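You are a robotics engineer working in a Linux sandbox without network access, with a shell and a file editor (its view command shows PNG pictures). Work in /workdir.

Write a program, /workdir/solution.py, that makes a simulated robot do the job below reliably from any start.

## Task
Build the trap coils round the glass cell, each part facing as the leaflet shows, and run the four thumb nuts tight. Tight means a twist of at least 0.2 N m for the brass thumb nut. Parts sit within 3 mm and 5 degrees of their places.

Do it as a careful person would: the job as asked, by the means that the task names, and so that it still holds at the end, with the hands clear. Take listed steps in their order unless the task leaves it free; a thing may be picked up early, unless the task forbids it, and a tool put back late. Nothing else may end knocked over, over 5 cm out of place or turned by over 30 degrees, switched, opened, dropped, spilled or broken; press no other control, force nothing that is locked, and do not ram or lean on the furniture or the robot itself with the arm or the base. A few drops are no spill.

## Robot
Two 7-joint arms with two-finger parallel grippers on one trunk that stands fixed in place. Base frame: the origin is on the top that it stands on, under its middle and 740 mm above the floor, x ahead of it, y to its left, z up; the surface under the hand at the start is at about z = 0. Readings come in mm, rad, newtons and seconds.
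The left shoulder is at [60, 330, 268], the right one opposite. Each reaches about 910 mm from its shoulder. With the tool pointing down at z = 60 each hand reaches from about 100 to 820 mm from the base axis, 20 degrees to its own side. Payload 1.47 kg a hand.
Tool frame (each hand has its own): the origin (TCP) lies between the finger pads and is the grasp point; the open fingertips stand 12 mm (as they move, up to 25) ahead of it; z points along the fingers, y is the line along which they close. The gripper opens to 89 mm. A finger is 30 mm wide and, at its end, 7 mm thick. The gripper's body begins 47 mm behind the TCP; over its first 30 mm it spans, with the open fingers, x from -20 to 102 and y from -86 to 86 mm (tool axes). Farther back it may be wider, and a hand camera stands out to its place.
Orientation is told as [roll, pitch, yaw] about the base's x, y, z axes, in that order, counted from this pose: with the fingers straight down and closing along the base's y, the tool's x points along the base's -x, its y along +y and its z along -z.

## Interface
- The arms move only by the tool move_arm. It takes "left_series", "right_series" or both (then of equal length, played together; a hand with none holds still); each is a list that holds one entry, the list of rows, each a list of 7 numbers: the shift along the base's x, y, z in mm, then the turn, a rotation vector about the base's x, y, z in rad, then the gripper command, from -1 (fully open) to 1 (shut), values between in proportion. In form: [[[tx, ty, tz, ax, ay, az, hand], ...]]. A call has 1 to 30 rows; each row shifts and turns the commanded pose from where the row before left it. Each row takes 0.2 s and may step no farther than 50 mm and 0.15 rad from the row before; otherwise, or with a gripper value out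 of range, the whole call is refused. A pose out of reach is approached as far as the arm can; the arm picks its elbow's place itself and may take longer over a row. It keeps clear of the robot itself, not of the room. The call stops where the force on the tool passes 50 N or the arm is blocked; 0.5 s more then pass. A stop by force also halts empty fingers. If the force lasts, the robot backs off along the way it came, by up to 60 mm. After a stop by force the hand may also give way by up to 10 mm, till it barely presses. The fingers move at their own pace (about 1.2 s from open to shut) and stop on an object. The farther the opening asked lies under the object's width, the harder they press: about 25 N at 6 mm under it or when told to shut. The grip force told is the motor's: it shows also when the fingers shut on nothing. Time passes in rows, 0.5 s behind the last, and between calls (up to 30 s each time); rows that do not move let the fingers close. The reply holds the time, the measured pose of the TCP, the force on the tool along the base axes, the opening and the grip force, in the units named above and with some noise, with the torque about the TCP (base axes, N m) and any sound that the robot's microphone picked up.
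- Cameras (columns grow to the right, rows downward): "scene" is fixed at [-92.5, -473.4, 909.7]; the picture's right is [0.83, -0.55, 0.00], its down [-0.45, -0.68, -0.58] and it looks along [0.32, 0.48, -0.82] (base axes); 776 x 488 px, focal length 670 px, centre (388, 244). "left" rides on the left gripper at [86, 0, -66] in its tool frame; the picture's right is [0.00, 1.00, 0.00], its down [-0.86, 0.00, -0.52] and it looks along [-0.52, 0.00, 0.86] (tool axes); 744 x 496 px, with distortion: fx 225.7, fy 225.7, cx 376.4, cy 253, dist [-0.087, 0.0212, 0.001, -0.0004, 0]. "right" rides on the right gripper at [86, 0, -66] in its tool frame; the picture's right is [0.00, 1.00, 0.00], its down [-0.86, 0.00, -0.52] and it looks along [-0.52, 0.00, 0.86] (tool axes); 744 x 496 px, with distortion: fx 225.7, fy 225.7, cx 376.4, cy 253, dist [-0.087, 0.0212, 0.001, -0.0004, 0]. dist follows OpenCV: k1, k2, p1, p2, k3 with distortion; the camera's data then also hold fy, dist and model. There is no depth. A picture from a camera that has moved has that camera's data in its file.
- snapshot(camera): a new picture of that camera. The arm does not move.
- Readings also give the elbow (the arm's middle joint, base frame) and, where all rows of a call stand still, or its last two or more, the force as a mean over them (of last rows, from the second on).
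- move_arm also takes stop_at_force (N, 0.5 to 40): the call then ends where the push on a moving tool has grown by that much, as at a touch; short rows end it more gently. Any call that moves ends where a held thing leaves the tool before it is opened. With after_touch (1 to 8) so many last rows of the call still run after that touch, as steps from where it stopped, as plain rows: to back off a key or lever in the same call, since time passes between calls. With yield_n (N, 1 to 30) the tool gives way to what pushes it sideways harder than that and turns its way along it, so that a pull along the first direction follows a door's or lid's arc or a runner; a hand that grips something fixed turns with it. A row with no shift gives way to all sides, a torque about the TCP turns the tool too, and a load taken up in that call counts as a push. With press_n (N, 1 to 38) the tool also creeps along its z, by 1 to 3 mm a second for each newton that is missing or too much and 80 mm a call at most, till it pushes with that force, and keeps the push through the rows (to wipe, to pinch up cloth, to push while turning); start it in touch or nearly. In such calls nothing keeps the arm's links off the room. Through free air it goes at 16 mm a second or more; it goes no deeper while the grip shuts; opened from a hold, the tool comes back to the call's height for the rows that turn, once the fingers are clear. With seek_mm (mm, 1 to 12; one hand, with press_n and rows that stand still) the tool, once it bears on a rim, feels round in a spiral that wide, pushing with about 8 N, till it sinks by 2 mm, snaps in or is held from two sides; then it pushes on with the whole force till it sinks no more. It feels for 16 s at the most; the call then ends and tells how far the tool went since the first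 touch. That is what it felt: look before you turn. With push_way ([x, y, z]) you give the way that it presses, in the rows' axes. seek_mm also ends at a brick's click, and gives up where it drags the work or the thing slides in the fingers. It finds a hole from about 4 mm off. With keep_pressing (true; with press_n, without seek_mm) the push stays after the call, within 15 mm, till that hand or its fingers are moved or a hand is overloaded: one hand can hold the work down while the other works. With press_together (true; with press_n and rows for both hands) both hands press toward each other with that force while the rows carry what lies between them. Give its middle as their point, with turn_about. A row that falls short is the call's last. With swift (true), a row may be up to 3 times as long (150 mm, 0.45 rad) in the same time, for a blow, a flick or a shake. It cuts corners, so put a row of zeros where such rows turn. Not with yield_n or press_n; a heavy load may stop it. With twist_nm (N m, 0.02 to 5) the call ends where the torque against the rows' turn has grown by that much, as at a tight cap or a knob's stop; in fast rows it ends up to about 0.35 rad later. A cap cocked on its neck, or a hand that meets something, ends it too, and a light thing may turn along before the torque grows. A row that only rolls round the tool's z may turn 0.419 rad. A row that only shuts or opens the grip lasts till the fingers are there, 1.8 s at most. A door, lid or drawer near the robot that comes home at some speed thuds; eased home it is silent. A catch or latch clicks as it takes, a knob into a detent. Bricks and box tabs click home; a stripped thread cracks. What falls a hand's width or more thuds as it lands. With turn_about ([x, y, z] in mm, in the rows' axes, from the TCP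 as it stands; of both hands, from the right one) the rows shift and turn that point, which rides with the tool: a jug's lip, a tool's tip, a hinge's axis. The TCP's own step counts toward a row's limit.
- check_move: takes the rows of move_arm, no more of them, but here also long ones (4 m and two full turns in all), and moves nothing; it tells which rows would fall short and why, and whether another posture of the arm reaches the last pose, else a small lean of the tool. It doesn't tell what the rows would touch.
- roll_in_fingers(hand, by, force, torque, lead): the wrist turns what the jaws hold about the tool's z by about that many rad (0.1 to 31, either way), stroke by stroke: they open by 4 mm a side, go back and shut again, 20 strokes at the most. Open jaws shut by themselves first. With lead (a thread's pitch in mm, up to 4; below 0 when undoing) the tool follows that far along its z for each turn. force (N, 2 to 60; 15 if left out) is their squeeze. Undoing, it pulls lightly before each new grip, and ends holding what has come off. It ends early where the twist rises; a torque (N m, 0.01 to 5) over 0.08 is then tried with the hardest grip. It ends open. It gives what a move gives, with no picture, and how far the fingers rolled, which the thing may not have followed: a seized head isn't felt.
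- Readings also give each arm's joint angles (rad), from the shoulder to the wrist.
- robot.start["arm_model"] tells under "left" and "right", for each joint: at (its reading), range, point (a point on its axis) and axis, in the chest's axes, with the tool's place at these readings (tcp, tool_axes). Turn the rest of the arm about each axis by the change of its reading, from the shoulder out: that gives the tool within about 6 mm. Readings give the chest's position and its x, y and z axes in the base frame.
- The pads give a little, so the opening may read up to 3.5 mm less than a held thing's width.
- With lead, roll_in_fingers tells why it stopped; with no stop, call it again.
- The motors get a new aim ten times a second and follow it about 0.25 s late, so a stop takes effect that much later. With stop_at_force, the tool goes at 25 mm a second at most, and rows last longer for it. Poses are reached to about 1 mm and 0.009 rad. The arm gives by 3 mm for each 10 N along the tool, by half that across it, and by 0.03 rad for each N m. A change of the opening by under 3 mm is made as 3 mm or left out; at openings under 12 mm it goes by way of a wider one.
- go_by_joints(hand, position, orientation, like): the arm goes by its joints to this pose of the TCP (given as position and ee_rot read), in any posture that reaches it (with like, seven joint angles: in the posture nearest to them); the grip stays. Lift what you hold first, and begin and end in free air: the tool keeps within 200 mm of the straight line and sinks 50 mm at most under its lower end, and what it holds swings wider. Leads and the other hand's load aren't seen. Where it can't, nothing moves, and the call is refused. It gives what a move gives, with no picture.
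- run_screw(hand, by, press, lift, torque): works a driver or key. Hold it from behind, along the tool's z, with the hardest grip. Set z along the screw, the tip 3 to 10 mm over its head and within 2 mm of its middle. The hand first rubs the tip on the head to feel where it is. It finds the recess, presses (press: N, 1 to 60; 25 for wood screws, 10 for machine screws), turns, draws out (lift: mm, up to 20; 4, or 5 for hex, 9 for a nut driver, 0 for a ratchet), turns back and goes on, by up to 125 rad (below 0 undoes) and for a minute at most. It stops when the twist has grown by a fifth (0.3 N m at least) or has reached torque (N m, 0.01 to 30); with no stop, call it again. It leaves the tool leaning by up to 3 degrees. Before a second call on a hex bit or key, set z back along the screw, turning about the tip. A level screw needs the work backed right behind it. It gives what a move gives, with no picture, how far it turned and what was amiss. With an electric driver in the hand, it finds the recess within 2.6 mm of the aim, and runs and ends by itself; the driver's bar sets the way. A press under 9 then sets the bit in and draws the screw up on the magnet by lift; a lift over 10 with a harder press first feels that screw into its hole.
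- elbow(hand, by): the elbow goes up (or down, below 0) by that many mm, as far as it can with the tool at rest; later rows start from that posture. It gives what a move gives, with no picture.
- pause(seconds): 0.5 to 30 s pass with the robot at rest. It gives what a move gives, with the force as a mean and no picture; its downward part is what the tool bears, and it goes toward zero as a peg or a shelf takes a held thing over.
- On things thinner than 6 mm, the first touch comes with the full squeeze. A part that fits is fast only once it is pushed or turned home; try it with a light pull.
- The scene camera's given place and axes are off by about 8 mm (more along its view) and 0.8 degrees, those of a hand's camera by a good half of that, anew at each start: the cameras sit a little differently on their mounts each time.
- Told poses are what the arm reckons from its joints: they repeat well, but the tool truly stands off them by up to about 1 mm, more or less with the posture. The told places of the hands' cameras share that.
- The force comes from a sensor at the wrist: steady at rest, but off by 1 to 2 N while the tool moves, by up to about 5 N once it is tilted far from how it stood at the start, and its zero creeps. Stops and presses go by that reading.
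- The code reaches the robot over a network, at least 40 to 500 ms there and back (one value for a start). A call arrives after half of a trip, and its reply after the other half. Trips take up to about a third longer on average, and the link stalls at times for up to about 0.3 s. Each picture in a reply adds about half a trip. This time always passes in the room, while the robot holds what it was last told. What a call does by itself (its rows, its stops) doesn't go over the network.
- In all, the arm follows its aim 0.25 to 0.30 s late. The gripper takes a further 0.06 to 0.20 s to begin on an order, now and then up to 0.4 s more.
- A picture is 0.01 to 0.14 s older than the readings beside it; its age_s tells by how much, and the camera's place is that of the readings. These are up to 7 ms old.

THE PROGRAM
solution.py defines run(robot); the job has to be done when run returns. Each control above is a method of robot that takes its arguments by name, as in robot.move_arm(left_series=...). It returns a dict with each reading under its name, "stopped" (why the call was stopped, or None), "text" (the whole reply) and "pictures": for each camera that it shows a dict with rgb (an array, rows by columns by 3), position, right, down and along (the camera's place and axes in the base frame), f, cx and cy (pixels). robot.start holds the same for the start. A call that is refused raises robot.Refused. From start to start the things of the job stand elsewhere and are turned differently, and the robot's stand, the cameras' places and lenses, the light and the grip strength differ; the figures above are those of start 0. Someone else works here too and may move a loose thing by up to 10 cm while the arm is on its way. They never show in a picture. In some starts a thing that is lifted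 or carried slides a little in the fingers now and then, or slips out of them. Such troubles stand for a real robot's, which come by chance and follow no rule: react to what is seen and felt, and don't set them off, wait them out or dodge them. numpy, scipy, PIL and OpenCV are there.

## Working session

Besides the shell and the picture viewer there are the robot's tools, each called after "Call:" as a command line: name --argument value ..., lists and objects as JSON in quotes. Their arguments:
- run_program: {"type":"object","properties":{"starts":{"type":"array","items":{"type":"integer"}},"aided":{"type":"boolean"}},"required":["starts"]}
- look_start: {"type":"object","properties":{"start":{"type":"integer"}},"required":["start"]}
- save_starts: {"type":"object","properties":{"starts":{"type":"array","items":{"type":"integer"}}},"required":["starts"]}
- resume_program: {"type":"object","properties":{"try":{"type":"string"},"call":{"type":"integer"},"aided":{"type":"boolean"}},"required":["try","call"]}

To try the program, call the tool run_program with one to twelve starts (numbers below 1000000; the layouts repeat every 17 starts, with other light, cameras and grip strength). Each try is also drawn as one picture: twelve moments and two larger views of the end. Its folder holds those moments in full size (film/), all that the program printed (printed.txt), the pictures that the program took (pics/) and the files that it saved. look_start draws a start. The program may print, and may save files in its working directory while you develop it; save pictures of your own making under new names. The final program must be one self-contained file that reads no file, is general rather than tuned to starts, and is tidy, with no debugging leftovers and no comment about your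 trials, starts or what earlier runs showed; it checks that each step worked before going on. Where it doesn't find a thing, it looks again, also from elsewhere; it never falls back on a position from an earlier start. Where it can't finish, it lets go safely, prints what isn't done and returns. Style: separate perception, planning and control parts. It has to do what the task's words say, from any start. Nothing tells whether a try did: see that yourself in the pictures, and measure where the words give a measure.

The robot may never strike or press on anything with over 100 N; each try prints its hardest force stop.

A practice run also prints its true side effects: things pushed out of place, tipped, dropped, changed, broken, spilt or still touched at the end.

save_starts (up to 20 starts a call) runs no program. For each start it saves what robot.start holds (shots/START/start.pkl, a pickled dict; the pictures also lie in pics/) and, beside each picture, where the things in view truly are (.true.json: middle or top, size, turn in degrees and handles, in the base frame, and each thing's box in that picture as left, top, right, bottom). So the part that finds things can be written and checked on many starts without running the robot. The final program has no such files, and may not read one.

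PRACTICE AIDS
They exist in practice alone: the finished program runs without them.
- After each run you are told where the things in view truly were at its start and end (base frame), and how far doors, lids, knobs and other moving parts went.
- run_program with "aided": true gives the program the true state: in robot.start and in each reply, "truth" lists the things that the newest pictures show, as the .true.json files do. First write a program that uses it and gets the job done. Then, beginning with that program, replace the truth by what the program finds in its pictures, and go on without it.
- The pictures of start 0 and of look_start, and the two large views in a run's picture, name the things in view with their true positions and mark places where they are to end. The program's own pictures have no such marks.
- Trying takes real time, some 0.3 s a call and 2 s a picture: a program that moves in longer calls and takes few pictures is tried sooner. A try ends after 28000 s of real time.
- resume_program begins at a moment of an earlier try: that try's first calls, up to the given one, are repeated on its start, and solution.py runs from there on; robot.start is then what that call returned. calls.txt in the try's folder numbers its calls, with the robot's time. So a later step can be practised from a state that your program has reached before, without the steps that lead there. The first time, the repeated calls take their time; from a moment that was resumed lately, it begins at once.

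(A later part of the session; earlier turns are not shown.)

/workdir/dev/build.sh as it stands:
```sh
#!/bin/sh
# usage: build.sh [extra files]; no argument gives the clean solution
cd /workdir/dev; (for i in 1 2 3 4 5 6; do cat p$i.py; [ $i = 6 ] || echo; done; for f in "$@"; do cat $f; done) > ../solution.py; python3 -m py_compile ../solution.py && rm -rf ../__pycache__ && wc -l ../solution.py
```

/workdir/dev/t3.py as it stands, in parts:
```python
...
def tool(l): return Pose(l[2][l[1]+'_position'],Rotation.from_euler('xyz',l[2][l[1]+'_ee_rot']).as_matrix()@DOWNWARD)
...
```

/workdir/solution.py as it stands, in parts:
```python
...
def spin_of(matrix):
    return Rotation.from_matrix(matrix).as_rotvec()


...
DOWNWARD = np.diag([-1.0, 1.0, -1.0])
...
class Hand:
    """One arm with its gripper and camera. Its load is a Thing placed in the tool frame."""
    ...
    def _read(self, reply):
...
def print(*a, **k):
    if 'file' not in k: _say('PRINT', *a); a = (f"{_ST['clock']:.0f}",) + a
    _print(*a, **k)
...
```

```bash
cd /workdir; cat dev/p6.py dev/dbg.py
```

```text
# =============================================================================================
# Control: getting about and looking
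# =============================================================================================

# Places of the left hand's TCP and its yaw for the first look; the right hand mirrors them.
SURVEY = [(400, 150, 0), (300, 110, 90), (280, 150, 180), (330, 480, 200), (330, 480, 270),
          (420, 450, -15)]
SURVEY_HEIGHT = 300.0


def upright_tool(x, y, z, yaw):
    return Pose((x, y, z), about_z(yaw) @ DOWNWARD)


class Workplace:
    """The two hands and what they know of the table. One works while the other is parked."""

    def __init__(self, robot):
        self.hands = [Hand(robot, "left"), Hand(robot, "right")]
        self.scene = Scene()
        self.parked = []

    def rise(self, hand, height=TRAVEL_HEIGHT):
        lift = raised(hand.aim, hand.points(), height).t - hand.aim.t
        if lift[2] > 2:
            hand.shift(lift, step=20.0)

    def route(self, hand, goal, opening=None):
        points = hand.points(opening)
        return hand.arm.route(raised(hand.aim, points), hand.twist, goal, points,
                              Relief(self.scene.obstacles))

    def travel(self, hand, goal, opening=None):
        """Goes straight up and then round to a goal at travel height."""
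        self.use(hand)
        self.rise(hand)
        route = self.route(hand, goal, opening)
        if route is None:
            raise Setback(f"the {hand.name} hand has no clear way")
        hand.asked = opening or hand.asked
        if not hand.follow(route):
            raise Setback(f"the {hand.name} hand was stopped on its way")

    def park(self, hand):
        if hand not in self.parked:
            self.rise(hand)
            route = self.route(hand, hand.arm.tool_at([340, 0.66 * hand.arm.side, SURVEY_HEIGHT,
                                                       0, 0, math.pi]))
            if route is None or not hand.follow(route):
                raise Setback(f"the {hand.name} hand can't be parked")
            self.parked.append(hand)

    def use(self, hand):
        for other in self.hands:
            if other is not hand:
                self.park(other)
        self.parked = [other for other in self.parked if other is not hand]

    def views_from(self, hand, poses):
        """Pictures from those of the poses that the hand can get to."""
        views = []
        for pose in poses:
            try:
                self.travel(hand, pose, FULL_OPENING)
                views.append(hand.look())
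            except Setback as setback:
                print(f"One view is left out: {setback}.")
        return views

    def overview(self, shift=0.0):
        views = []
        for hand in self.hands:
            side = hand.arm.side
            views += self.views_from(hand, [
                upright_tool(x + shift, side * (y + shift), SURVEY_HEIGHT, side * math.radians(yaw))
                for x, y, yaw in SURVEY])
        return views

    def poses_round(self, hand, spot, height, out, twists):
        """Upright poses round a spot, each that far out on its camera's side, or as near as may be."""
        relief, points = Relief(self.scene.obstacles), hand_points(FULL_OPENING, FULL_OPENING)
        bearing = hand.arm.polar(upright_tool(*spot, 0))[1]
        poses = []
        for twist in sorted(twists, reverse=hand.twist > math.pi):
            x, y, _ = spot - out * about_z(bearing + twist)[:, 0]
            polar = hand.arm.polar(upright_tool(x, y, height, bearing + twist))
            for inward, rise in product((0, 60, 120), (0, 60, 130)):
                pose = hand.arm.tool_at(np.clip(polar + [-inward, 0, rise, 0, 0, 0],
                                                [200, -3, 0, 0, 0, 0.6], [600, 3, 400, 0, 0, 5.7]))
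                if hand.arm.cost(pose.shifted(-15 * UP), points, relief) < 3:
                    poses.append(pose)
                    break
        return poses

    def survey(self):
        """Finds everything on the table, and how each camera sits on its hand."""
        for hand in self.hands:
            self.rise(hand, SURVEY_HEIGHT - 12)
        views = self.overview()
        plan = FloorPlan(views)
        rings = [ring for kind in RINGS for ring in ring_guesses(plan, kind)]
        for hand in self.hands:
            calibrate(hand.camera, [view for view in views if view.camera is hand.camera],
                      [Thing(ring.kind, ring.pose) for ring in rings], [], (6, 4, 3, 2, 1.5, 1, 1))
        self.scene.search(views)
        if any(self.scene.missing(kind) for kind in STOCK):
            self.scene.search(views + self.overview(shift=-50.0))
        if self.scene.stand is None:
            raise Setback("the stand is not to be seen")
        for index, hand in enumerate(reversed(self.hands)):
            self.gauge(hand, [view for view in views if view.camera is hand.camera], index == 0)

    def gauge(self, hand, views, first):
        """Refines a camera's mount from close over the stand, and agrees on the stand's place."""
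        scene = self.scene
        poses = self.poses_round(hand, scene.stand.pose.t, 170.0, 0.0, (0.8, 2.4, 3.9, 5.5))
        close = self.views_from(hand, poses)
        marks = [Thing(thing.kind, thing.pose) for thing in scene.loose if thing.kind in RINGS]
        stand = Thing(STAND, scene.stand.pose)
        calibrate(hand.camera, views + close, marks + [stand], [], (2, 1.5, 1, 1))
        fit(stand, close or views, marks, ON_LEVEL, (1.5, 1))
        if first:
            scene.move_stand(stand.pose)
        elif flat_distance(stand.pose.t, scene.stand.pose.t) < 3:
            hand.camera.shift = scene.stand.pose.t - stand.pose.t
        hand.correct_readings(reading_offset(views + close) + hand.camera.shift)

    def look_round(self, spot):
        """Looks for the missing things round a spot, from three sides."""
        spot = np.array([spot[0], spot[1], 0.0])
        hand = min(self.hands, key=lambda hand: (flat_distance(hand.arm.shoulder, spot)
                                                 + 200 * (hand in self.parked)))
        views = self.views_from(hand, self.poses_round(hand, spot, 220.0, 50.0, (1.1, 3.1, 5.2)))
        if views:
            self.scene.search(views, (spot[0] - 220, spot[0] + 220, spot[1] - 220, spot[1] + 220))

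    def find(self, kind):
        """The loose parts of a kind. Whatever has gone from its place is looked for first."""
        scene = self.scene
        for thing in [thing for thing in scene.last_seen if thing not in scene.sought]:
            if scene.missing(thing.kind):
                scene.sought.append(thing)
                self.look_round(thing.middle)
        for shift in (0.0, -50.0):
            if not scene.of(kind):
                scene.search(self.overview(shift))
        return scene.of(kind)


# =============================================================================================
# Control: the job
# =============================================================================================

LOOK_HEIGHT = 75.0
NUT_PITCH = 1.0
NUT_TORQUE = 0.3
NUT_RUN = 5.8 * TURN
ATTEMPTS = 8
# Offsets at which a part that has landed on a rim is tried again.
FEELERS = [np.zeros(3)] + [radius * about_z(k * TURN / ways)[:, 0]
                           for radius, ways in ((1.3, 6), (2.5, 9)) for k in range(ways)]


def key_points(kind):
    """The points of a part that have to meet the rods or the cradle."""
    if kind in RINGS:
        return np.array([(x, y, 0.0) for x, y in RODS])
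    return np.array([(0, -23, 0), (0, 23, 0)] if kind is CELL else [(0, 0, 0)], float)


class Builder:
    """Goes through the leaflet's steps and checks each one."""

    def __init__(self, robot):
        self.place = Workplace(robot)
        self.scene, self.hands = self.place.scene, self.place.hands
        self.done = []

    def hand_of(self, arm):
        return next(hand for hand in self.hands if hand.arm is arm)

    def build(self):
        self.place.survey()
        for step in STEPS:
            self.persist(lambda: self.mount(step), step)
            self.done.append(step)
        for step in STEPS[-len(RODS):]:
            self.persist(lambda: self.retighten(step), step)

    def persist(self, action, step):
        """Repeats an action till it tells that it is done."""
        for _ in range(ATTEMPTS):
            try:
                self.free_hands(step)
                if action():
                    return
            except Setback as setback:
                print(f"{step.kind.name.capitalize()}: {setback}.")
        raise Setback(f"all attempts with a {step.kind.name} failed")

    def mount(self, step):
        """Takes a part for this step. Tells whether it went to its seat."""
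        things = self.place.find(step.kind)
        if not things:
            raise Setback("none is to be seen")
        move = self.choose(Planner([hand.arm for hand in self.hands], self.scene, step), things)
        hand = self.hand_of(move.arm)
        self.take(hand, move)
        if not move.seats:
            self.set_down(hand, move.put)
            return False
        self.insert(hand, step, self.present(hand, step, move.put))
        if step.kind is NUT:
            self.run_down(hand, step)
        self.let_go(hand, JAWS[step.kind].opening)
        self.confirm(hand, step)
        return True

    def choose(self, planner, things):
        """The best move for which there are clear routes and which the robot says it can make."""
        opening = JAWS[planner.kind].opening
        for move in islice(planner.moves(things), 40):
            hand = self.hand_of(move.arm)
            self.place.use(hand)
            self.place.rise(hand)
            laden = np.vstack([planner.points, move.hold.local(planner.kind.points)])
            above = [raised(move.pick, planner.points), raised(move.pick, laden), raised(move.put, laden)]
            fetch = self.place.route(hand, above[0], opening)
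            bring = fetch and hand.arm.route(above[1], math.pi, above[2], laden,
                                             planner.relief_without(move.thing))
            if bring and hand.reaches(thinned(fetch, 12) + [move.pick, above[1]]
                                      + thinned(bring, 12) + [move.put], opening):
                return move
        raise Setback("there is no way to take it")

    def take(self, hand, move):
        """Looks at the part once more from close by, and takes it."""
        thing, jaws = move.thing, JAWS[move.thing.kind]
        points = hand_points(jaws.opening, jaws.width)
        self.place.travel(hand, raised(move.pick, points), jaws.opening)
        if not hand.lower(raised(move.pick, points, LOOK_HEIGHT).t[2]):
            self.scene.lose(thing)
            raise Setback("something is in the hand's way")
        thing.pose = move.pick @ move.hold.inverse()
        self.scene.review(hand.look(), thing.middle)
        if any(lost not in self.scene.sought for lost in self.scene.last_seen):
            raise Setback("things are no longer where they were")
        pick = thing.pose @ move.hold
        others = [other for other in self.scene.obstacles if other is not thing]
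        if not hand.arm.clearance(pick, points, Relief(others)):
            raise Setback("there is no room for the fingers")
        tips = np.array([(x, 0, fingertip(jaws.width)) for x in (-15, 15)])
        hand.settle(raised(pick, points, thing.points[:, 2].max() + 3), tips, 0.4)
        hand.lower(pick.t[2] + 3)
        hand.lower(pick.t[2], step=1.5)
        if hand.tool.t[2] > pick.t[2] + 2:
            self.scene.lose(thing)
            raise Setback("the fingers came down on something")
        hand.grip(0.0)
        if abs(hand.opening - jaws.width) > 4:
            hand.grip(jaws.opening)
            self.scene.lose(thing)
            raise Setback("the fingers didn't close on it")
        self.scene.loose.remove(thing)
        held = hand.tool.inverse() @ thing.pose
        held.t[1] = move.hold.inverse().t[1]
        hand.load = Thing(thing.kind, held)
        self.place.rise(hand)
        self.check_grip(hand)

    def check_grip(self, hand):
        if hand.load is not None and not hand.holding:
            self.scene.last_seen.append(resting(hand.load.kind, hand.carried.middle, 0, 0, 0))
            hand.load = None
            raise Setback("it slipped out of the fingers")

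    def carry(self, hand, put):
        """Brings the load over that pose and measures how it lies in the fingers."""
        try:
            self.place.travel(hand, raised(put, hand.points()))
        finally:
            self.check_grip(hand)
        view = hand.look()
        self.check_grip(hand)
        depth = 0.1 if hand.load.kind in ROUND else 2.0
        part, quality = refit(hand.carried, [view], [], (2, 0.3, depth, 0.003, 0.003, 0.03),
                              (10, 1, 10, 0.03, 0.3, 0.1), hand.tool.R)
        if quality > POOR_MATCH:
            hand.load.pose = hand.tool.inverse() @ part.pose
        return view, quality

    def present(self, hand, step, put):
        """Holds the load over its seat and measures both. Gives the tool's pose for seating it."""
        view, quality = self.carry(hand, put)
        scene = self.scene
        stand, shown = refit(scene.stand, [view], scene.things + [hand.carried],
                             (0.06, 0.06, 0, 0, 0, 0.001), (10, 10, 0, 0, 0, 0.1))
        if shown > POOR_MATCH:
            scene.move_stand(stand.pose)
        put = aligned(hand.tool, hand.load, scene.stand.pose @ step.seat)
        planner = Planner([hand.arm], scene, step)
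        if (quality < POOR_MATCH or not mountable(step.kind, hand.load.pose.inverse())
                or not hand.arm.clearance(put, hand_points(JAWS[step.kind].opening, JAWS[step.kind].width),
                                          planner.seat_relief, -0.5)):
            raise Setback("it has shifted in the fingers")
        return put

    def insert(self, hand, step, put):
        """Feels the load onto the rods or into the cradle, and slides it down to its seat."""
        keys = hand.load.pose.apply(key_points(step.kind))
        seated = put.t[2]
        entry = seated + step.entry - step.seat.t[2]
        for offset in FEELERS:
            hand.settle(put.shifted(offset + (entry + 3 - seated) * UP), keys)
            hand.lower(max(entry - 6, seated - 2), step=1.5, force=4.0)
            self.check_grip(hand)
            if hand.tool.t[2] < entry - 1.3:
                break
            hand.shift(4 * UP)
        else:
            raise Setback("it doesn't go on")
        for _ in range(4):
            if hand.tool.t[2] > seated + 5:
                hand.lower(seated + 4, force=7.0)
            if seated + 1.2 < hand.tool.t[2] <= seated + 5:
                hand.lower(seated - 2, step=1.5, force=4.0)
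            self.check_grip(hand)
            if hand.tool.t[2] < seated + 2:
                return
            hand.shift(np.append(np.clip(0.15 * hand.force[:2], -1, 1), 2.0))
        raise Setback("it sticks on its way down")

    def nut_tool(self, hand, step, height):
        """The upright tool on a nut whose underside is at that height, at the hand's present yaw."""
        seat = self.scene.stand.pose.apply(step.seat.t)
        return upright_tool(seat[0], seat[1], height + 5 + fingertip(JAWS[NUT].width),
                            hand.tool.yaw + math.pi)

    def run_down(self, hand, step):
        """Screws the nut that rests on its rod down till it is tight."""
        rolled = 0.0
        while rolled < 1.8 * NUT_RUN:
            more, tight = hand.roll(2 * TURN, NUT_TORQUE, NUT_PITCH)
            rolled += more
            if tight:
                return
            if hand.stopped or more < 1:
                break
            height = step.seat.t[2] - NUT_PITCH * min(rolled, NUT_RUN) / TURN
            hand.settle(self.nut_tool(hand, step, height), [(0, 0, 20)])
        self.scene.last_seen.append(resting(NUT, hand.tool.t, 0, 0, 0))
        raise Setback("it doesn't get tight")

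    def let_go(self, hand, opening):
        hand.grip(opening)
        hand.load = None
        self.place.rise(hand)

    def confirm(self, hand, step):
        """Checks in a picture that the part sits on its seat."""
        seat = self.scene.stand.pose @ step.seat
        if step.kind is NUT:
            seat = seat.shifted(-NUT_PITCH * NUT_RUN / TURN * UP)
        hand.shift(25 * UP)
        part, quality = refit(Thing(step.kind, seat), [hand.look()], self.scene.things,
                              (1, 1, 0.3, 0, 0, 0.02), (5, 5, 10, 0.1, 0.1, 0.1))
        self.scene.mounted.append(Thing(step.kind, seat))

    def retighten(self, step):
        """Tries a nut once more, now that all four are on."""
        planner = Planner([hand.arm for hand in self.hands], self.scene, step)
        tool = holds(NUT)[0].tool
        return True

    def set_down(self, hand, put):
        """Stands the load on the table and lets it go."""
        kind = hand.load.kind
        spot = put @ hand.load.pose
        spot = Pose(spot.t * [1, 1, 0], about_z(spot.yaw))
        self.carry(hand, put)
        put = aligned(hand.tool, hand.load, spot)
        hand.follow([raised(put, hand.points())])
        if hand.lower(put.t[2] + 8):
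            hand.lower(put.t[2] - 4, step=1.5, force=3.0)
        self.check_grip(hand)
        self.scene.loose.append(resting(kind, hand.carried.middle, 0, spot.yaw, 0))
        self.let_go(hand, JAWS[kind].opening)

    def free_hands(self, step):
        """Puts down on a bare spot whatever a hand still holds."""
        for hand in self.hands:
            self.check_grip(hand)
            if hand.load is not None:
                self.place.rise(hand)
                planner = Planner([hand.arm], self.scene, step)
                relief = Relief(self.scene.obstacles)
                puts = planner.relays(hand.arm, hand.load.pose.inverse().shifted(3 * UP),
                                      planner.bare_spots(hand.tool.t, relief), relief)
                if not puts:
                    raise Setback("there is no place to put it down")
                self.set_down(hand, puts[0][1])

    def stand_back(self):
        for hand in self.hands:
            self.place.park(hand)


def run(robot):
    builder = Builder(robot)
    try:
        builder.build()
        print("The trap coils are built and the four thumb nuts are tight.")
    except (Setback, robot.Refused) as reason:
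        left = ", ".join(step.kind.name for step in STEPS[len(builder.done):])
        print(f"Not finished, since {reason}. Still to be done: {left}.")
    builder.stand_back()


# ---- debug hooks (development only)
import pickle, time, functools, sys, os
np.set_printoptions(precision=2, suppress=True, linewidth=200)
_LOG = open('log.txt', 'w'); _ST = {'clock': 0.0, 'n': 0, 'calls': 0}
def _say(*a): print(f"{_ST['clock']:7.1f} c{_ST['calls']}", *a, file=_LOG, flush=True)
def _wrap(cls, name, after=None, before=None):
    f = getattr(cls, name) if cls else globals()[name]
    @functools.wraps(f)
    def g(*a, **k):
        b = before(*a, **k) if before else None
        r = f(*a, **k)
        if after: after(r, b, *a, **k)
        return r
    setattr(cls, name, g) if cls else globals().__setitem__(name, g)
_print = print
def print(*a, **k):
    if 'file' not in k: _say('PRINT', *a); a = (f"{_ST['clock']:.0f}",) + a
    _print(*a, **k)
class _Robot:
    def __init__(s, r): s.r = r; s.start = r.start; s.Refused = r.Refused
    def __getattr__(s, n):
        def call(**k):
            try: rep = getattr(s.r, n)(**k)
            except s.r.Refused as e: _say('REFUSED', n, e); raise
            _ST['calls'] += 1; _ST['clock'] = rep.get('clock', _ST['clock']); _ST['rep'] = rep
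            if n == 'snapshot': _ST['pic'] = rep['pictures'][k['camera']]
            if n == 'check_move' and any('fall' in x for x in rep): _say('CHECK', [v for x, v in rep.items() if 'fall' in x])
            if n != 'snapshot' and n != 'check_move':
                odd = {x: v for x, v in rep.items() if not x.startswith(('left', 'right', 'chest')) and x not in ('arm_model', 'truth', 'clock', 'text', 'stopped', 'pictures', 'taken')}
                if odd or (rep.get('stopped') and 'stop_at_force' not in k): _say('  reply', n, rep.get('stopped'), odd)
            return rep
        return call
def _state(h): return f"{h.name[0]} p{h.tool.t} F{h.force} w{h.opening} tw{h.twist:.2f}" + (' STOP' if h.stopped else '')
def _look(v, b, h):
    p = dict(_ST['pic']); p['rgb'] = cv2.imencode('.png', p['rgb'])[1]; v.index = _ST['n']; _ST['n'] += 1
    os.makedirs('views', exist_ok=True)
    sc = _ST['b'].scene
    pickle.dump(dict(pic=p, name=h.name, tool=(h.tool.t, h.tool.R), opening=h.opening, corr=(h.camera.correction.t, h.camera.correction.R), shift=h.camera.shift,
                     load=h.load and (h.load.kind.name, h.load.pose.t, h.load.pose.R), loose=[(t.kind.name, t.pose.t, t.pose.R) for t in sc.loose],
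                     mounted=[(t.kind.name, t.pose.t, t.pose.R) for t in sc.mounted]), open(f'views/{v.index}.pkl', 'wb'))
    _say(f'  view {v.index}', _state(h))
_wrap(Hand, 'look', _look)
_wrap(Hand, 'lower', lambda r, b, h, z, **k: _say(f'  lower {z:.1f}', _state(h)))
_wrap(Hand, 'grip', lambda r, b, h, w: _say(f'  grip {w}', _state(h)))
_wrap(Hand, 'roll', lambda r, b, h, *a: _say('  roll', r, _state(h), 'tilt', round(math.pi - h.tool.tilt, 3)))
_wrap(Hand, 'settle', lambda r, b, h, goal, keys, *a: _say('  settle', _ST['calls'] - b, f"miss {np.hypot(*(goal.apply(keys) - h.tool.apply(keys)).T[:2]).max():.2f}", _state(h)), lambda *a: _ST['calls'])
def _refit(r, b, thing, views, others, tight, loose, axes=None):
    ax = thing.pose.R if axes is None else axes
    _say(f'  refit {thing.kind.name} q{r[1]:.2f} d{(r[0].pose.t - thing.pose.t) @ ax} r{spin_of(r[0].pose.R @ thing.pose.R.T) @ ax * 1000}')
_wrap(None, 'refit', _refit)
def _review(r, b, sc, view, spot):
    _say('  review', ' | '.join(f"{t.kind.name} {'LOST' if t not in sc.loose else (t.middle - m)[:2]} q{match(t, [view], sc.things)[0]:.2f}" for t, m in b if flat_distance(m, spot) < 160))
_wrap(Scene, 'review', _review, lambda sc, *a: [(t, t.middle) for t in sc.loose if t.kind in JAWS])
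def _search(r, b, sc, views, *a):
    _say('SEARCH', [v.index for v in views], ' | '.join(f"{t.kind.name} {t.middle.round()} t{math.degrees(t.pose.tilt):.0f}" for t in sc.loose if t not in b), 'MISSING', [k.name for k in STOCK if sc.missing(k)])
_wrap(Scene, 'search', _search, lambda sc, *a: list(sc.loose))
_wrap(Workplace, 'gauge', lambda r, b, w, h, *a: _say('GAUGE', h.name, h.camera.correction.t, spin_of(h.camera.correction.R) * 1000, 'shift', h.camera.shift, 'offset', h.offset, 'stand', w.scene.stand.pose.t, math.degrees(w.scene.stand.pose.yaw)))
_wrap(Builder, 'choose', lambda m, b, *a: _say('MOVE', m.thing.kind.name, m.thing.middle, 'arm', m.arm.side, 'seat' if m.seats else f'relay {m.put.t}', 'lean', round(180 - math.degrees(m.pick.tilt)), round(180 - math.degrees(m.put.tilt)), f'twist {m.arm.polar(m.pick)[5]:.1f} {m.arm.polar(m.put)[5]:.1f} D{m.arm.stretch(m.pick):.0f}'))
_wrap(Builder, 'insert', None, lambda b, h, step, put: _say(f'INSERT {step.kind.name} seated {put.t} entry {put.t[2] + step.entry - step.seat.t[2]:.1f}'))
_wrap(Builder, '__init__', lambda r, b, s, robot: _ST.update(b=s))
_run = run
def run(robot):
    cv2.setNumThreads(1)
    _run(_Robot(robot))
    _say('END cpu', round(time.process_time()))
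```

```bash
cd /workdir; cat dev/t7.py; cat dev/cam.py; cat dev/t2.py
```

```text
import sys,time,pickle
exec(''.join(open(f'/workdir/dev/p{i}.py').read() for i in (1,2,3,4)))
np.set_printoptions(precision=0,suppress=True,linewidth=170)
K={k.name:k for k in (*STOCK,ROBOT_BODY)}
def scene(n):
    s=Scene(); s.loose=[Thing(K[a],Pose(t,R)) for a,t,R in pickle.load(open(f'/tmp/scene{n}.pkl','rb')) if a!='robot']; return s
arms=[Arm(1),Arm(-1)]
if __name__=='__main__':
  for n in [int(a) for a in sys.argv[1:]]:
    s=scene(n); t0=time.time(); out=[]; cur={a:a.tool_at([340,.65*a.side,300,0,0,3.14]) for a in arms}
    for step in STEPS:
        for att in range(4):
            P=Planner(arms,s,step); m=next(P.moves(s.of(step.kind)),None)
            if m is None: out.append(f'NONE {step.kind.name} {[t.middle for t in s.of(step.kind)]}'); s.loose.remove(s.of(step.kind)[0]); s.mounted.append(Thing(step.kind,P.seat)); break
            rel=P.relief_without(m.thing); hold=m.pick.inverse()@m.thing.pose; end=Thing(step.kind,m.put@hold); seated=np.linalg.norm(end.middle-P.seat.apply(step.kind.middle))<1
            a=m.arm; pts=np.vstack([P.points,hold.apply(step.kind.points)])
            r1=a.route(cur[a],3.14,raised(m.pick,P.points),P.points,Relief(s.things)); r2=a.route(raised(m.pick,pts),3.14,raised(m.put,pts),pts,rel); cur[a]=raised(m.put,pts)
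            c=[a.clearance(m.pick,P.points,rel),a.clearance(m.put,P.points,P.seat_relief if seated else rel)]; l=[round(180-math.degrees(p.tilt)) for p in (m.pick,m.put)]
            if not seated or min(c)<4 or max(l)>0 or not r1 or not r2: out.append(f"{step.kind.name} {m.thing.middle} {'L' if a.side>0 else 'R'} clear{c} lean{l} D{a.stretch(m.pick):.0f} {'' if seated else 'RELAY '+str(end.middle)} {'' if r1 and r2 else 'NOROUTE'+str((bool(r1),bool(r2)))}")
            s.loose.remove(m.thing)
            if seated: s.mounted.append(Thing(step.kind,P.seat)); break
            s.loose.append(Thing(step.kind,Pose(end.middle-step.kind.middle,about_z(end.pose.yaw))))
    print(n,f'{time.time()-t0:.0f}s'); [print('    ',o) for o in out]
import numpy as np, cv2, json, glob
def load(f):
    d=json.load(open(f.replace('.png','.json')))
    for k in ('position','right','down','along','dist'):
        if k in d: d[k]=np.array(d[k],float)
    d['rgb']=cv2.imread(f)[:,:,::-1].copy(); return d
def project(c,P):
    Q=np.asarray(P,float)-c['position']
    z=Q@c['along']; x=(Q@c['right'])/z; y=(Q@c['down'])/z
    if 'dist' in c:
        k1,k2,p1,p2,k3=c['dist']; r2=x*x+y*y; k=1+r2*(k1+r2*(k2+r2*k3))
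        x,y=x*k+2*p1*x*y+p2*(r2+2*x*x), y*k+p1*(r2+2*y*y)+2*p2*x*y
    return np.stack([c['f']*x+c['cx'],c.get('fy',c['f'])*y+c['cy']],-1)
def ortho(c,o,ex,ey,w,h,res,interp=cv2.INTER_CUBIC):
    i,j=np.meshgrid((np.arange(w)-(w-1)/2)*res,(np.arange(h)-(h-1)/2)*res)
    P=np.array(o)+i[...,None]*np.array(ex)+j[...,None]*np.array(ey)
    uv=project(c,P).astype(np.float32)
    return cv2.remap(c['rgb'],uv[...,0],uv[...,1],interp)
def save(f,im): cv2.imwrite(f,np.ascontiguousarray(im[:,:,::-1]))
def tile(ims,n):
    h=max(i.shape[0] for i in ims); w=max(i.shape[1] for i in ims)
    W=np.zeros((h*((len(ims)+n-1)//n),w*n,3),np.uint8)
    for k,i in enumerate(ims): W[(k//n)*h:(k//n)*h+i.shape[0],(k%n)*w:(k%n)*w+i.shape[1]]=i
    return W
from t1 import *
from cam import save,tile
def cal(n):
    L,TT,cams,V=setup(n)
    for a,(t,R) in pickle.load(open(f'/tmp/cal{n}.pkl','rb')).items(): cams[a].correction=Pose(t,R)
    return L,TT,cams,V
def overlay(v,things,centre,half=60,k=4,others=()):
    u=v.project(centre); im=cv2.warpAffine(np.clip(v.image,0,255).astype(np.uint8),np.array([[k,0,k*(half-u[0])],[0,k,k*(half-u[1])]]),(2*half*k,2*half*k),flags=cv2.INTER_CUBIC)
    for t in things:
        P,_,_=outline(t,v,others,False)
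        for p in v.project(P): cv2.circle(im,(int(round(k*(p[0]-u[0]+half))),int(round(k*(p[1]-u[1]+half)))),1,(0,255,0),-1)
    return im
if __name__=='__main__':
    ims=[]
    for n in (6,11,2):
        L,TT,cams,V=cal(n); b=[t for t in TT if t.kind is BOARD][0]; fit(b,V,[],ON_LEVEL)
        x,y=np.meshgrid(np.arange(-60,60,.5),np.arange(-110,110,.5))
        for z in (10,22):
            P=b.pose.apply(np.stack([x,y,z+0*x],-1)); vs=nearest_views(b.middle,V,5)
            im=np.mean([v.sample(v.project(P)) for v in vs],0); ims.append(im.astype(np.uint8))
            g=cv2.GaussianBlur(im.mean(2),(0,0),3); g=g-cv2.GaussianBlur(g,(0,0),10); g[(abs(x)>45)|(abs(y)>98)]=0
            o=[]
            for i in range(5):
                k=np.unravel_index(g.argmin(),g.shape); o.append((x[k],y[k])); g[np.hypot(x-x[k],y-y[k])<15]=0
            print(n,z,np.array(o).tolist())
    save('/workdir/pics/t.png',tile(ims,6))
```

```bash
cd /workdir; ls runs/014_start30; head -c 2500 runs/014_start30/calls.txt; echo; sed -n 60,110p runs/014_start30/log.txt | cut -c1-200
```

```text
calls.txt
film
film.png
log.txt
pics
printed.txt
solution.py
views
1 1.1 s move_arm
2 7.4 s move_arm
3 9.4 s move_arm
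4 11.1 s move_arm
5 11.2 s snapshot
6 15.1 s move_arm
7 16.0 s move_arm
8 16.1 s snapshot
9 19.4 s move_arm
10 20.2 s move_arm
11 20.4 s snapshot
12 24.2 s move_arm
13 25.1 s move_arm
14 25.3 s snapshot
15 27.9 s move_arm
16 28.8 s move_arm
17 29.0 s snapshot
18 32.2 s move_arm
19 33.1 s move_arm
20 33.3 s snapshot
21 38.3 s move_arm
22 44.7 s move_arm
23 45.6 s move_arm
24 45.8 s snapshot
25 49.6 s move_arm
26 50.5 s move_arm
27 50.6 s snapshot
28 53.9 s move_arm
29 54.8 s move_arm
30 54.9 s snapshot
31 58.8 s move_arm
32 59.7 s move_arm
33 59.8 s snapshot
34 62.5 s move_arm
35 63.4 s move_arm
36 63.5 s snapshot
37 66.7 s move_arm
38 67.6 s move_arm
39 67.8 s snapshot
40 84.4 s move_arm
41 85.3 s move_arm
42 85.5 s snapshot
43 88.7 s move_arm
44 89.6 s move_arm
45 89.8 s snapshot
46 92.8 s move_arm
47 93.7 s move_arm
48 93.9 s snapshot
49 97.2 s move_arm
50 98.1 s move_arm
51 98.2 s snapshot
52 105.1 s move_arm
53 111.2 s move_arm
54 112.1 s move_arm
55 112.3 s snapshot
56 115.5 s move_arm
57 116.4 s move_arm
58 116.6 s snapshot
59 119.6 s move_arm
60 120.5 s move_arm
61 120.7 s snapshot
62 123.9 s move_arm
63 124.8 s move_arm
64 125.0 s snapshot
65 125.8 s check_move
66 130.8 s move_arm
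67 133.9 s move_arm
68 134.9 s move_arm
69 135.1 s snapshot
70 138.5 s move_arm
71 139.6 s move_arm
72 141.0 s move_arm
73 142.1 s move_arm
74 143.4 s move_arm
75 145.6 s move_arm
76 147.5 s move_arm
77 148.4 s move_arm
78 148.6 s snapshot
79 150.3 s move_arm
80 151.4 s move_arm
81 152.5 s move_arm
82 153.6 s move_arm
83 154.8 s move_arm
84 155.9 s move_arm
85 157.0 s move_arm
86 158.9 s move_arm
87 163.0 s move_arm
88 163.9 s move_arm
89 164.8 s move_arm
90 165.8 s move_arm
91 166.7 s move_arm
92 167.6 s move_arm
93 168.5 s move_arm
94 169.3 s move_arm
95 171.3 s move_arm
96 173.4 s move_arm
97 174.3 s move_arm
98 174.5 s snapshot
99 175.6 s move_arm
100 181.4 s move_arm
101 183.8 s move_arm
102 185.1 s move_arm
103 187.2 s move_arm
104 187.5 s check_move
105 188.4 s move_arm
106 191.5 s move_arm
107 192.4 s move_arm
108 192.6 s snapshot
109 196.0 s move_arm
110 197.1 s move_arm
111 198.2 s move_arm
112 199.3 s move_arm
113 200.5 s move_arm
114 201.6 s move_arm
115 203.3 s move_arm
116 205.4 s move_arm
117 207.5 s move_arm
118 208.4 s move_arm
119 208.6 s snapshot
120 210.3 s move_arm
121 211.4 s move_arm
122 212.5 s move_arm
123 213.6 s move_arm
124 214.7 s move_arm
125 215.8 s move_arm
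126 217.0 s move_arm
127 218.9 s 
  208.4 c119 INSERT copper plate seated [423.65 137.69  46.72] entry 139.1
  217.0 c126   settle 7 miss 0.31 l p[423.38 137.53 142.8 ] F[ 0.4  0.1 -3.4] w30.4 tw3.37
  218.9 c127   lower 133.1 l p[423.28 137.63 133.5 ] F[ 0.2  0.  -3.3] w30.4 tw3.38
  223.0 c128   lower 50.7 l p[423.38 137.73  51.9 ] F[ 0.1  0.1 -3.3] w30.4 tw3.46
  224.8 c130   lower 50.7 l p[423.18 138.13  51.5 ] F[ 0.   0.  -3.5] w30.4 tw3.46
  226.7 c131  (touch row 4)
  226.7 c131   lower 44.7 l p[423.78 137.73  47.4 ] F[ 0.   0.3 -3.4] w30.4 tw3.46 STOP
  227.7 c132   grip 41.0 l p[423.88 137.73  47.5 ] F[-0.1 -0.2  0.6] w41.2 tw3.46
  231.5 c136   view 25 l p[423.28 137.03 183.6 ] F[-0.2  0.1  0.5] w41.2 tw3.35
  231.5 c136   refit copper plate q0.64 d[-0.16 -0.72  0.23] r[ 0.    0.   -0.83]
  231.5 c137 MOVE red coil [275.53 -83.23   9.5 ] arm 1 seat lean 0 0 twist 4.2 1.9 D366
  237.9 c139   lower 99.6 l p[275.18 -56.27  99.7 ] F[-0.3  0.4  0.7] w41.2 tw4.28
  238.9 c141   view 26 l p[275.28 -56.47 100.1 ] F[0.1 0.4 0.8] w41.2 tw4.28
  238.9 c141   review red coil [-1.07  0.11] q0.86 | blue coil LOST q0.36 | thumb nut [0. 0.] q0.35
  238.9 c141 PRINT Red coil: things are no longer where they were.
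  244.0 c145   view 27 l p[434.68 -58.47 219.9 ] F[0.1 0.4 0.6] w88.7 tw5.20
  248.9 c148   view 28 l p[ 438.58 -135.37  220.  ] F[0.1 0.2 0.6] w88.7 tw3.33
  253.8 c151   view 29 l p[ 366.58 -115.37  219.9 ] F[0.1 0.3 0.7] w88.7 tw1.55
  253.8 c151 SEARCH [27, 28, 29] blue coil [ 415. -104.   10.] t0 MISSING []
  253.8 c152 MOVE red coil [274.46 -83.12   9.5 ] arm 1 seat lean 0 0 twist 4.2 1.9 D366
  262.9 c154   lower 99.6 l p[273.48 -56.27 100.5 ] F[-0.2  0.4  0.5] w41.5 tw4.37
  263.8 c156   view 30 l p[273.88 -56.47 100.7 ] F[-0.1  0.3  0.5] w41.5 tw4.37
  263.8 c156   review red coil [-0.1  -0.01] q0.85 | thumb nut [0. 0.] q0.31 | blue coil LOST q0.41
  263.8 c156 PRINT Red coil: things are no longer where they were.
  269.1 c160   view 31 l p[434.28 -57.77 220.8 ] F[0.  0.2 0.5] w88.3 tw5.27
  274.2 c163   view 32 l p[ 438.08 -134.97  220.4 ] F[-0.1  0.1  0.5] w88.3 tw3.45
  279.1 c166   view 33 l p[ 366.18 -114.77  220.2 ] F[0.  0.1 0.4] w88.3 tw1.72
  279.1 c166 SEARCH [31, 32, 33] blue coil [ 415. -104.   10.] t0 MISSING []
  279.1 c167 MOVE red coil [274.36 -83.13   9.5 ] arm 1 seat lean 0 0 twist 4.2 1.9 D366
  288.4 c169   lower 99.6 l p[273.68 -56.77 100.9 ] F[0.2 0.3 0.6] w40.9 tw4.43
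  289.4 c171   view 34 l p[273.78 -56.67 101.  ] F[0.1 0.4 0.5] w40.9 tw4.43
  289.4 c171   review red coil [ 0.04 -0.12] q0.86 | thumb nut [0. 0.] q0.37 | blue coil LOST q0.45
  289.4 c171 PRINT Red coil: things are no longer where they were.
  294.5 c175   view 35 l p[434.08 -58.07 221.3 ] F[0.1 0.2 0.7] w88.7 tw5.32
  299.6 c178   view 36 l p[ 437.88 -135.67  221.6 ] F[0.1 0.3 0.4] w88.7 tw3.49
  304.5 c181   view 37 l p[ 366.48 -114.87  221.5 ] F[0.  0.4 0.6] w88.7 tw1.76
  304.5 c181 SEARCH [35, 36, 37] blue coil [ 415. -104.    9.] t0 MISSING []
  304.5 c182 MOVE red coil [274.41 -83.24   9.5 ] arm 1 seat lean 0 0 twist 4.2 1.9 D366
  313.9 c184   lower 99.6 l p[274.18 -56.37 100.9 ] F[0.1 0.2 0.5] w40.9 tw4.52
  314.8 c186   view 38 l p[274.38 -56.37 101.2 ] F[0.  0.1 0.6] w40.9 tw4.52
  314.8 c186   review red coil [0.05 0.14] q0.84 | thumb nut [0. 0.] q0.35 | blue coil LOST q0.44
  314.8 c186 PRINT Red coil: things are no longer where they were.
  319.9 c190   view 39 l p[434.28 -58.27 221.8 ] F[0.2 0.2 0.6] w88.7 tw5.34
  325.1 c193   view 40 l p[ 437.88 -135.37  222.  ] F[0.3 0.1 0.5] w88.7 tw3.51
  330.0 c196   view 41 l p[ 366.58 -114.57  221.3 ] F[ 0.2 -0.1  0.9] w88.7 tw1.77
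  330.0 c196 SEARCH [39, 40, 41] blue coil [ 415. -104.   10.] t0 MISSING []
  330.0 c197 MOVE red coil [274.46 -83.1    9.5 ] arm 1 seat lean 0 0 twist 4.2 1.9 D366
  339.4 c199   lower 99.6 l p[273.88 -55.97 102.1 ] F[0.1 0.  0.6] w41.2 tw4.56
  340.3 c201   view 42 l p[273.98 -55.97 102.2 ] F[0.2 0.1 0.7] w41.2 tw4.56
  340.3 c201   review red coil [-0.03 -0.25] q0.85 | thumb nut [0. 0.] q0.31 | blue coil LOST q0.34
  340.3 c201 PRINT Red coil: things are no longer where they were.
```

```bash
cd /workdir; grep -n "lower\|settle" runs/014_start17/log.txt | awk 'NR%6==0' | cut -c1-150 | head -50; cat runs/014_start17/printed.txt | tail -20
```

```text
37:  141.5 c79   lower 134.8 l p[402.44  81.9  136.7 ] F[ 0.3  0.  -4.5] w33.6 tw2.01
47:  166.2 c94   lower 23.7 l p[359.44 371.9   28.1 ] F[-0.1  0.  -3.6] w33.6 tw2.95 STOP
62:  195.7 c116   lower 133.6 l p[402.74  82.6  134.  ] F[ 0.3  0.4 -4.6] w33.6 tw2.02
73:  216.3 c132   lower 99.6 l p[241.44 -63.2   99.4 ] F[ 0.4  0.6 -0.3] w41.5 tw2.70
86:  243.1 c151   lower 60.7 l p[371.44  60.9   60.3 ] F[ 0.2  0.5 -4.1] w30.4 tw3.78
104:  279.8 c178   settle 7 miss 0.44 l p[387.44 160.1   93.6 ] F[ 0.3  0.6 -2.7] w30.0 tw1.89
121:  316.6 c204   settle 5 miss 0.23 r p[408.91  41.28 179.8 ] F[-0.3 -0.5  0.1] w14.8 tw2.00
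142:  363.6 c236   settle 4 miss 0.24 r p[ 396.01 -160.02   84.8 ] F[-0.4 -0.6  0.5] w27.6 tw3.02
154:  387.1 c252   lower 92.9 r p[343.71 132.78  94.8 ] F[-1.4 -1.6  3. ] w16.1 tw2.31
171:  419.5 c278   lower 171.5 r p[329.81  54.08 172.5 ] F[-0.4 -0.4  0.1] w14.8 tw2.59
184:  448.1 c294   lower 26.8 r p[ 398.41 -363.12   25.9 ] F[0.9 0.6 1.5] w27.1 tw4.83
198:  484.0 c316   lower 62.7 r p[ 405.21 -374.92   62.7 ] F[-0.6  0.   0.4] w27.1 tw3.54
216:  518.2 c338   settle 2 miss 0.34 r p[368.41 -72.42  46.8 ] F[-0.7 -0.1  0.5] w41.2 tw3.73
229:  545.4 c361   lower 119.8 r p[349.31  91.28 124.2 ] F[-0.6 -0.1 -3.4] w33.6 tw3.97 STOP
244:  576.2 c383   lower 28.4 l p[104.44 189.1   29.9 ] F[ 0.4  0.7 -0.6] w42.4 tw3.61
266:  639.4 c421   lower 134.8 r p[371.41  60.38 136.3 ] F[-0.9 -0.4 -3.5] w30.4 tw4.70
276:  661.0 c436   lower 23.2 r p[139.21  90.78  27.2 ] F[-0.6 -0.4 -3. ] w30.4 tw3.80 STOP
291:  701.7 c461   lower 132.9 l p[371.84  60.6  132.8 ] F[ 0.8  1.  -4.7] w30.4 tw4.23
304:  728.6 c479   lower 28.3 r p[133.61 -88.92  28.2 ] F[-0.2 -0.8  0.2] w37.2 tw3.62
328:  929.5 c512   lower 99.8 r p[ 373.01 -233.82   99.5 ] F[-0.4 -1.   0.2] w38.4 tw3.91
344: 1002.5 c531   settle 2 miss 0.20 r p[342.51 133.18 138.3 ] F[-0.8 -0.6 -0.3] w38.9 tw3.13
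362: 1188.8 c551   lower 28.3 l p[ 289.64 -164.9    27.1 ] F[ 0.9  1.2 -0.1] w37.2 tw2.71
386: 1393.3 c582   lower 103.4 r p[ 232.11 -318.82  104.3 ] F[0.9 0.2 0.6] w36.4 tw4.96
400: 1426.9 c601   lower 99.8 r p[ 329.71 -390.32   98.9 ] F[-0.1 -0.3 -0.2] w37.2 tw3.07
416: 1500.5 c619   settle 2 miss 0.26 r p[421.81 119.98 138.5 ] F[0.1 0.  0.1] w38.9 tw3.00
151 Copper plate: it sticks on its way down.
336 Spacer: things are no longer where they were.
579 Copper plate: it slipped out of the fingers.
646 Copper plate: it sticks on its way down.
1624 The trap coils are built and the four thumb nuts are tight.
```

```bash
cd /workdir; cp solution.py dev/sol_014.py; cat > dev/e3.py <<'EOF'

def run(robot):
    np.set_printoptions(precision=2, suppress=True)
    h = Hand(robot, "left")
    def mv(rows, **k):
        r = robot.move_arm(left_series=[rows], **k); h._read(r); return r
    def say(tag): print(tag, h.tool.t, (spin_of(h.tool.R @ DOWNWARD)*1000), round(h.twist,3), h.stopped)
    say('start')
    for i in range(4): mv([[0,0,-0.04,0,0,0.0004,-1]]*30)
    say('120 x -0.04, 0.0004')
    for i in range(4): mv([[0,0,-0.14,0,0,0.0014,-1]]*30)
    say('120 x -0.14, 0.0014')
    for i in range(5):
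        mv([[0,0,-5,0,0,0,-1]]*8, stop_at_force=5); a=h.tool.t[2]; mv([[0,0,20,0,0,0,-1]]*2); say(f'force cycle {a}')
    for i in range(5):
        mv([[0,0,-5,0,0,0,-1]]*8); a=h.tool.t[2]; mv([[0,0,20,0,0,0,-1]]*2); say(f'plain cycle {a}')
    for i in range(5):
        mv([[0,0,0,0,0,0,0]]); a=h.tool.t[2]; mv([[0,0,0,0,0,0,-1]]); say(f'grip cycle {a}')
    for i in range(4):
        mv([[0,0,0,0,0,0,-1]]); robot.snapshot(camera='left'); robot.check_move(left_series=[[[0,0,5,0,0,0,-1]]]); say(f'look cycle')
    for i in range(5):
        mv([[0,-30,-10,0,0,0.14,-1]]*8); a=h.tool.t; mv([[0,30,10,0,0,-0.14,-1]]*8); say(f'swing cycle {a}')
    for i in range(5):
        mv([[0,-30,-10,0,0,0.14,0]]*8); a=h.tool.t; mv([[0,30,10,0,0,-0.14,-1]]*8); say(f'swing+grip cycle {a}')
    print(mv([[0,0,-5,0,0,0,-1]]*8, stop_at_force=5)['text'])
EOF
sh dev/build.sh e3.py
```

```text
1755 ../solution.py
```

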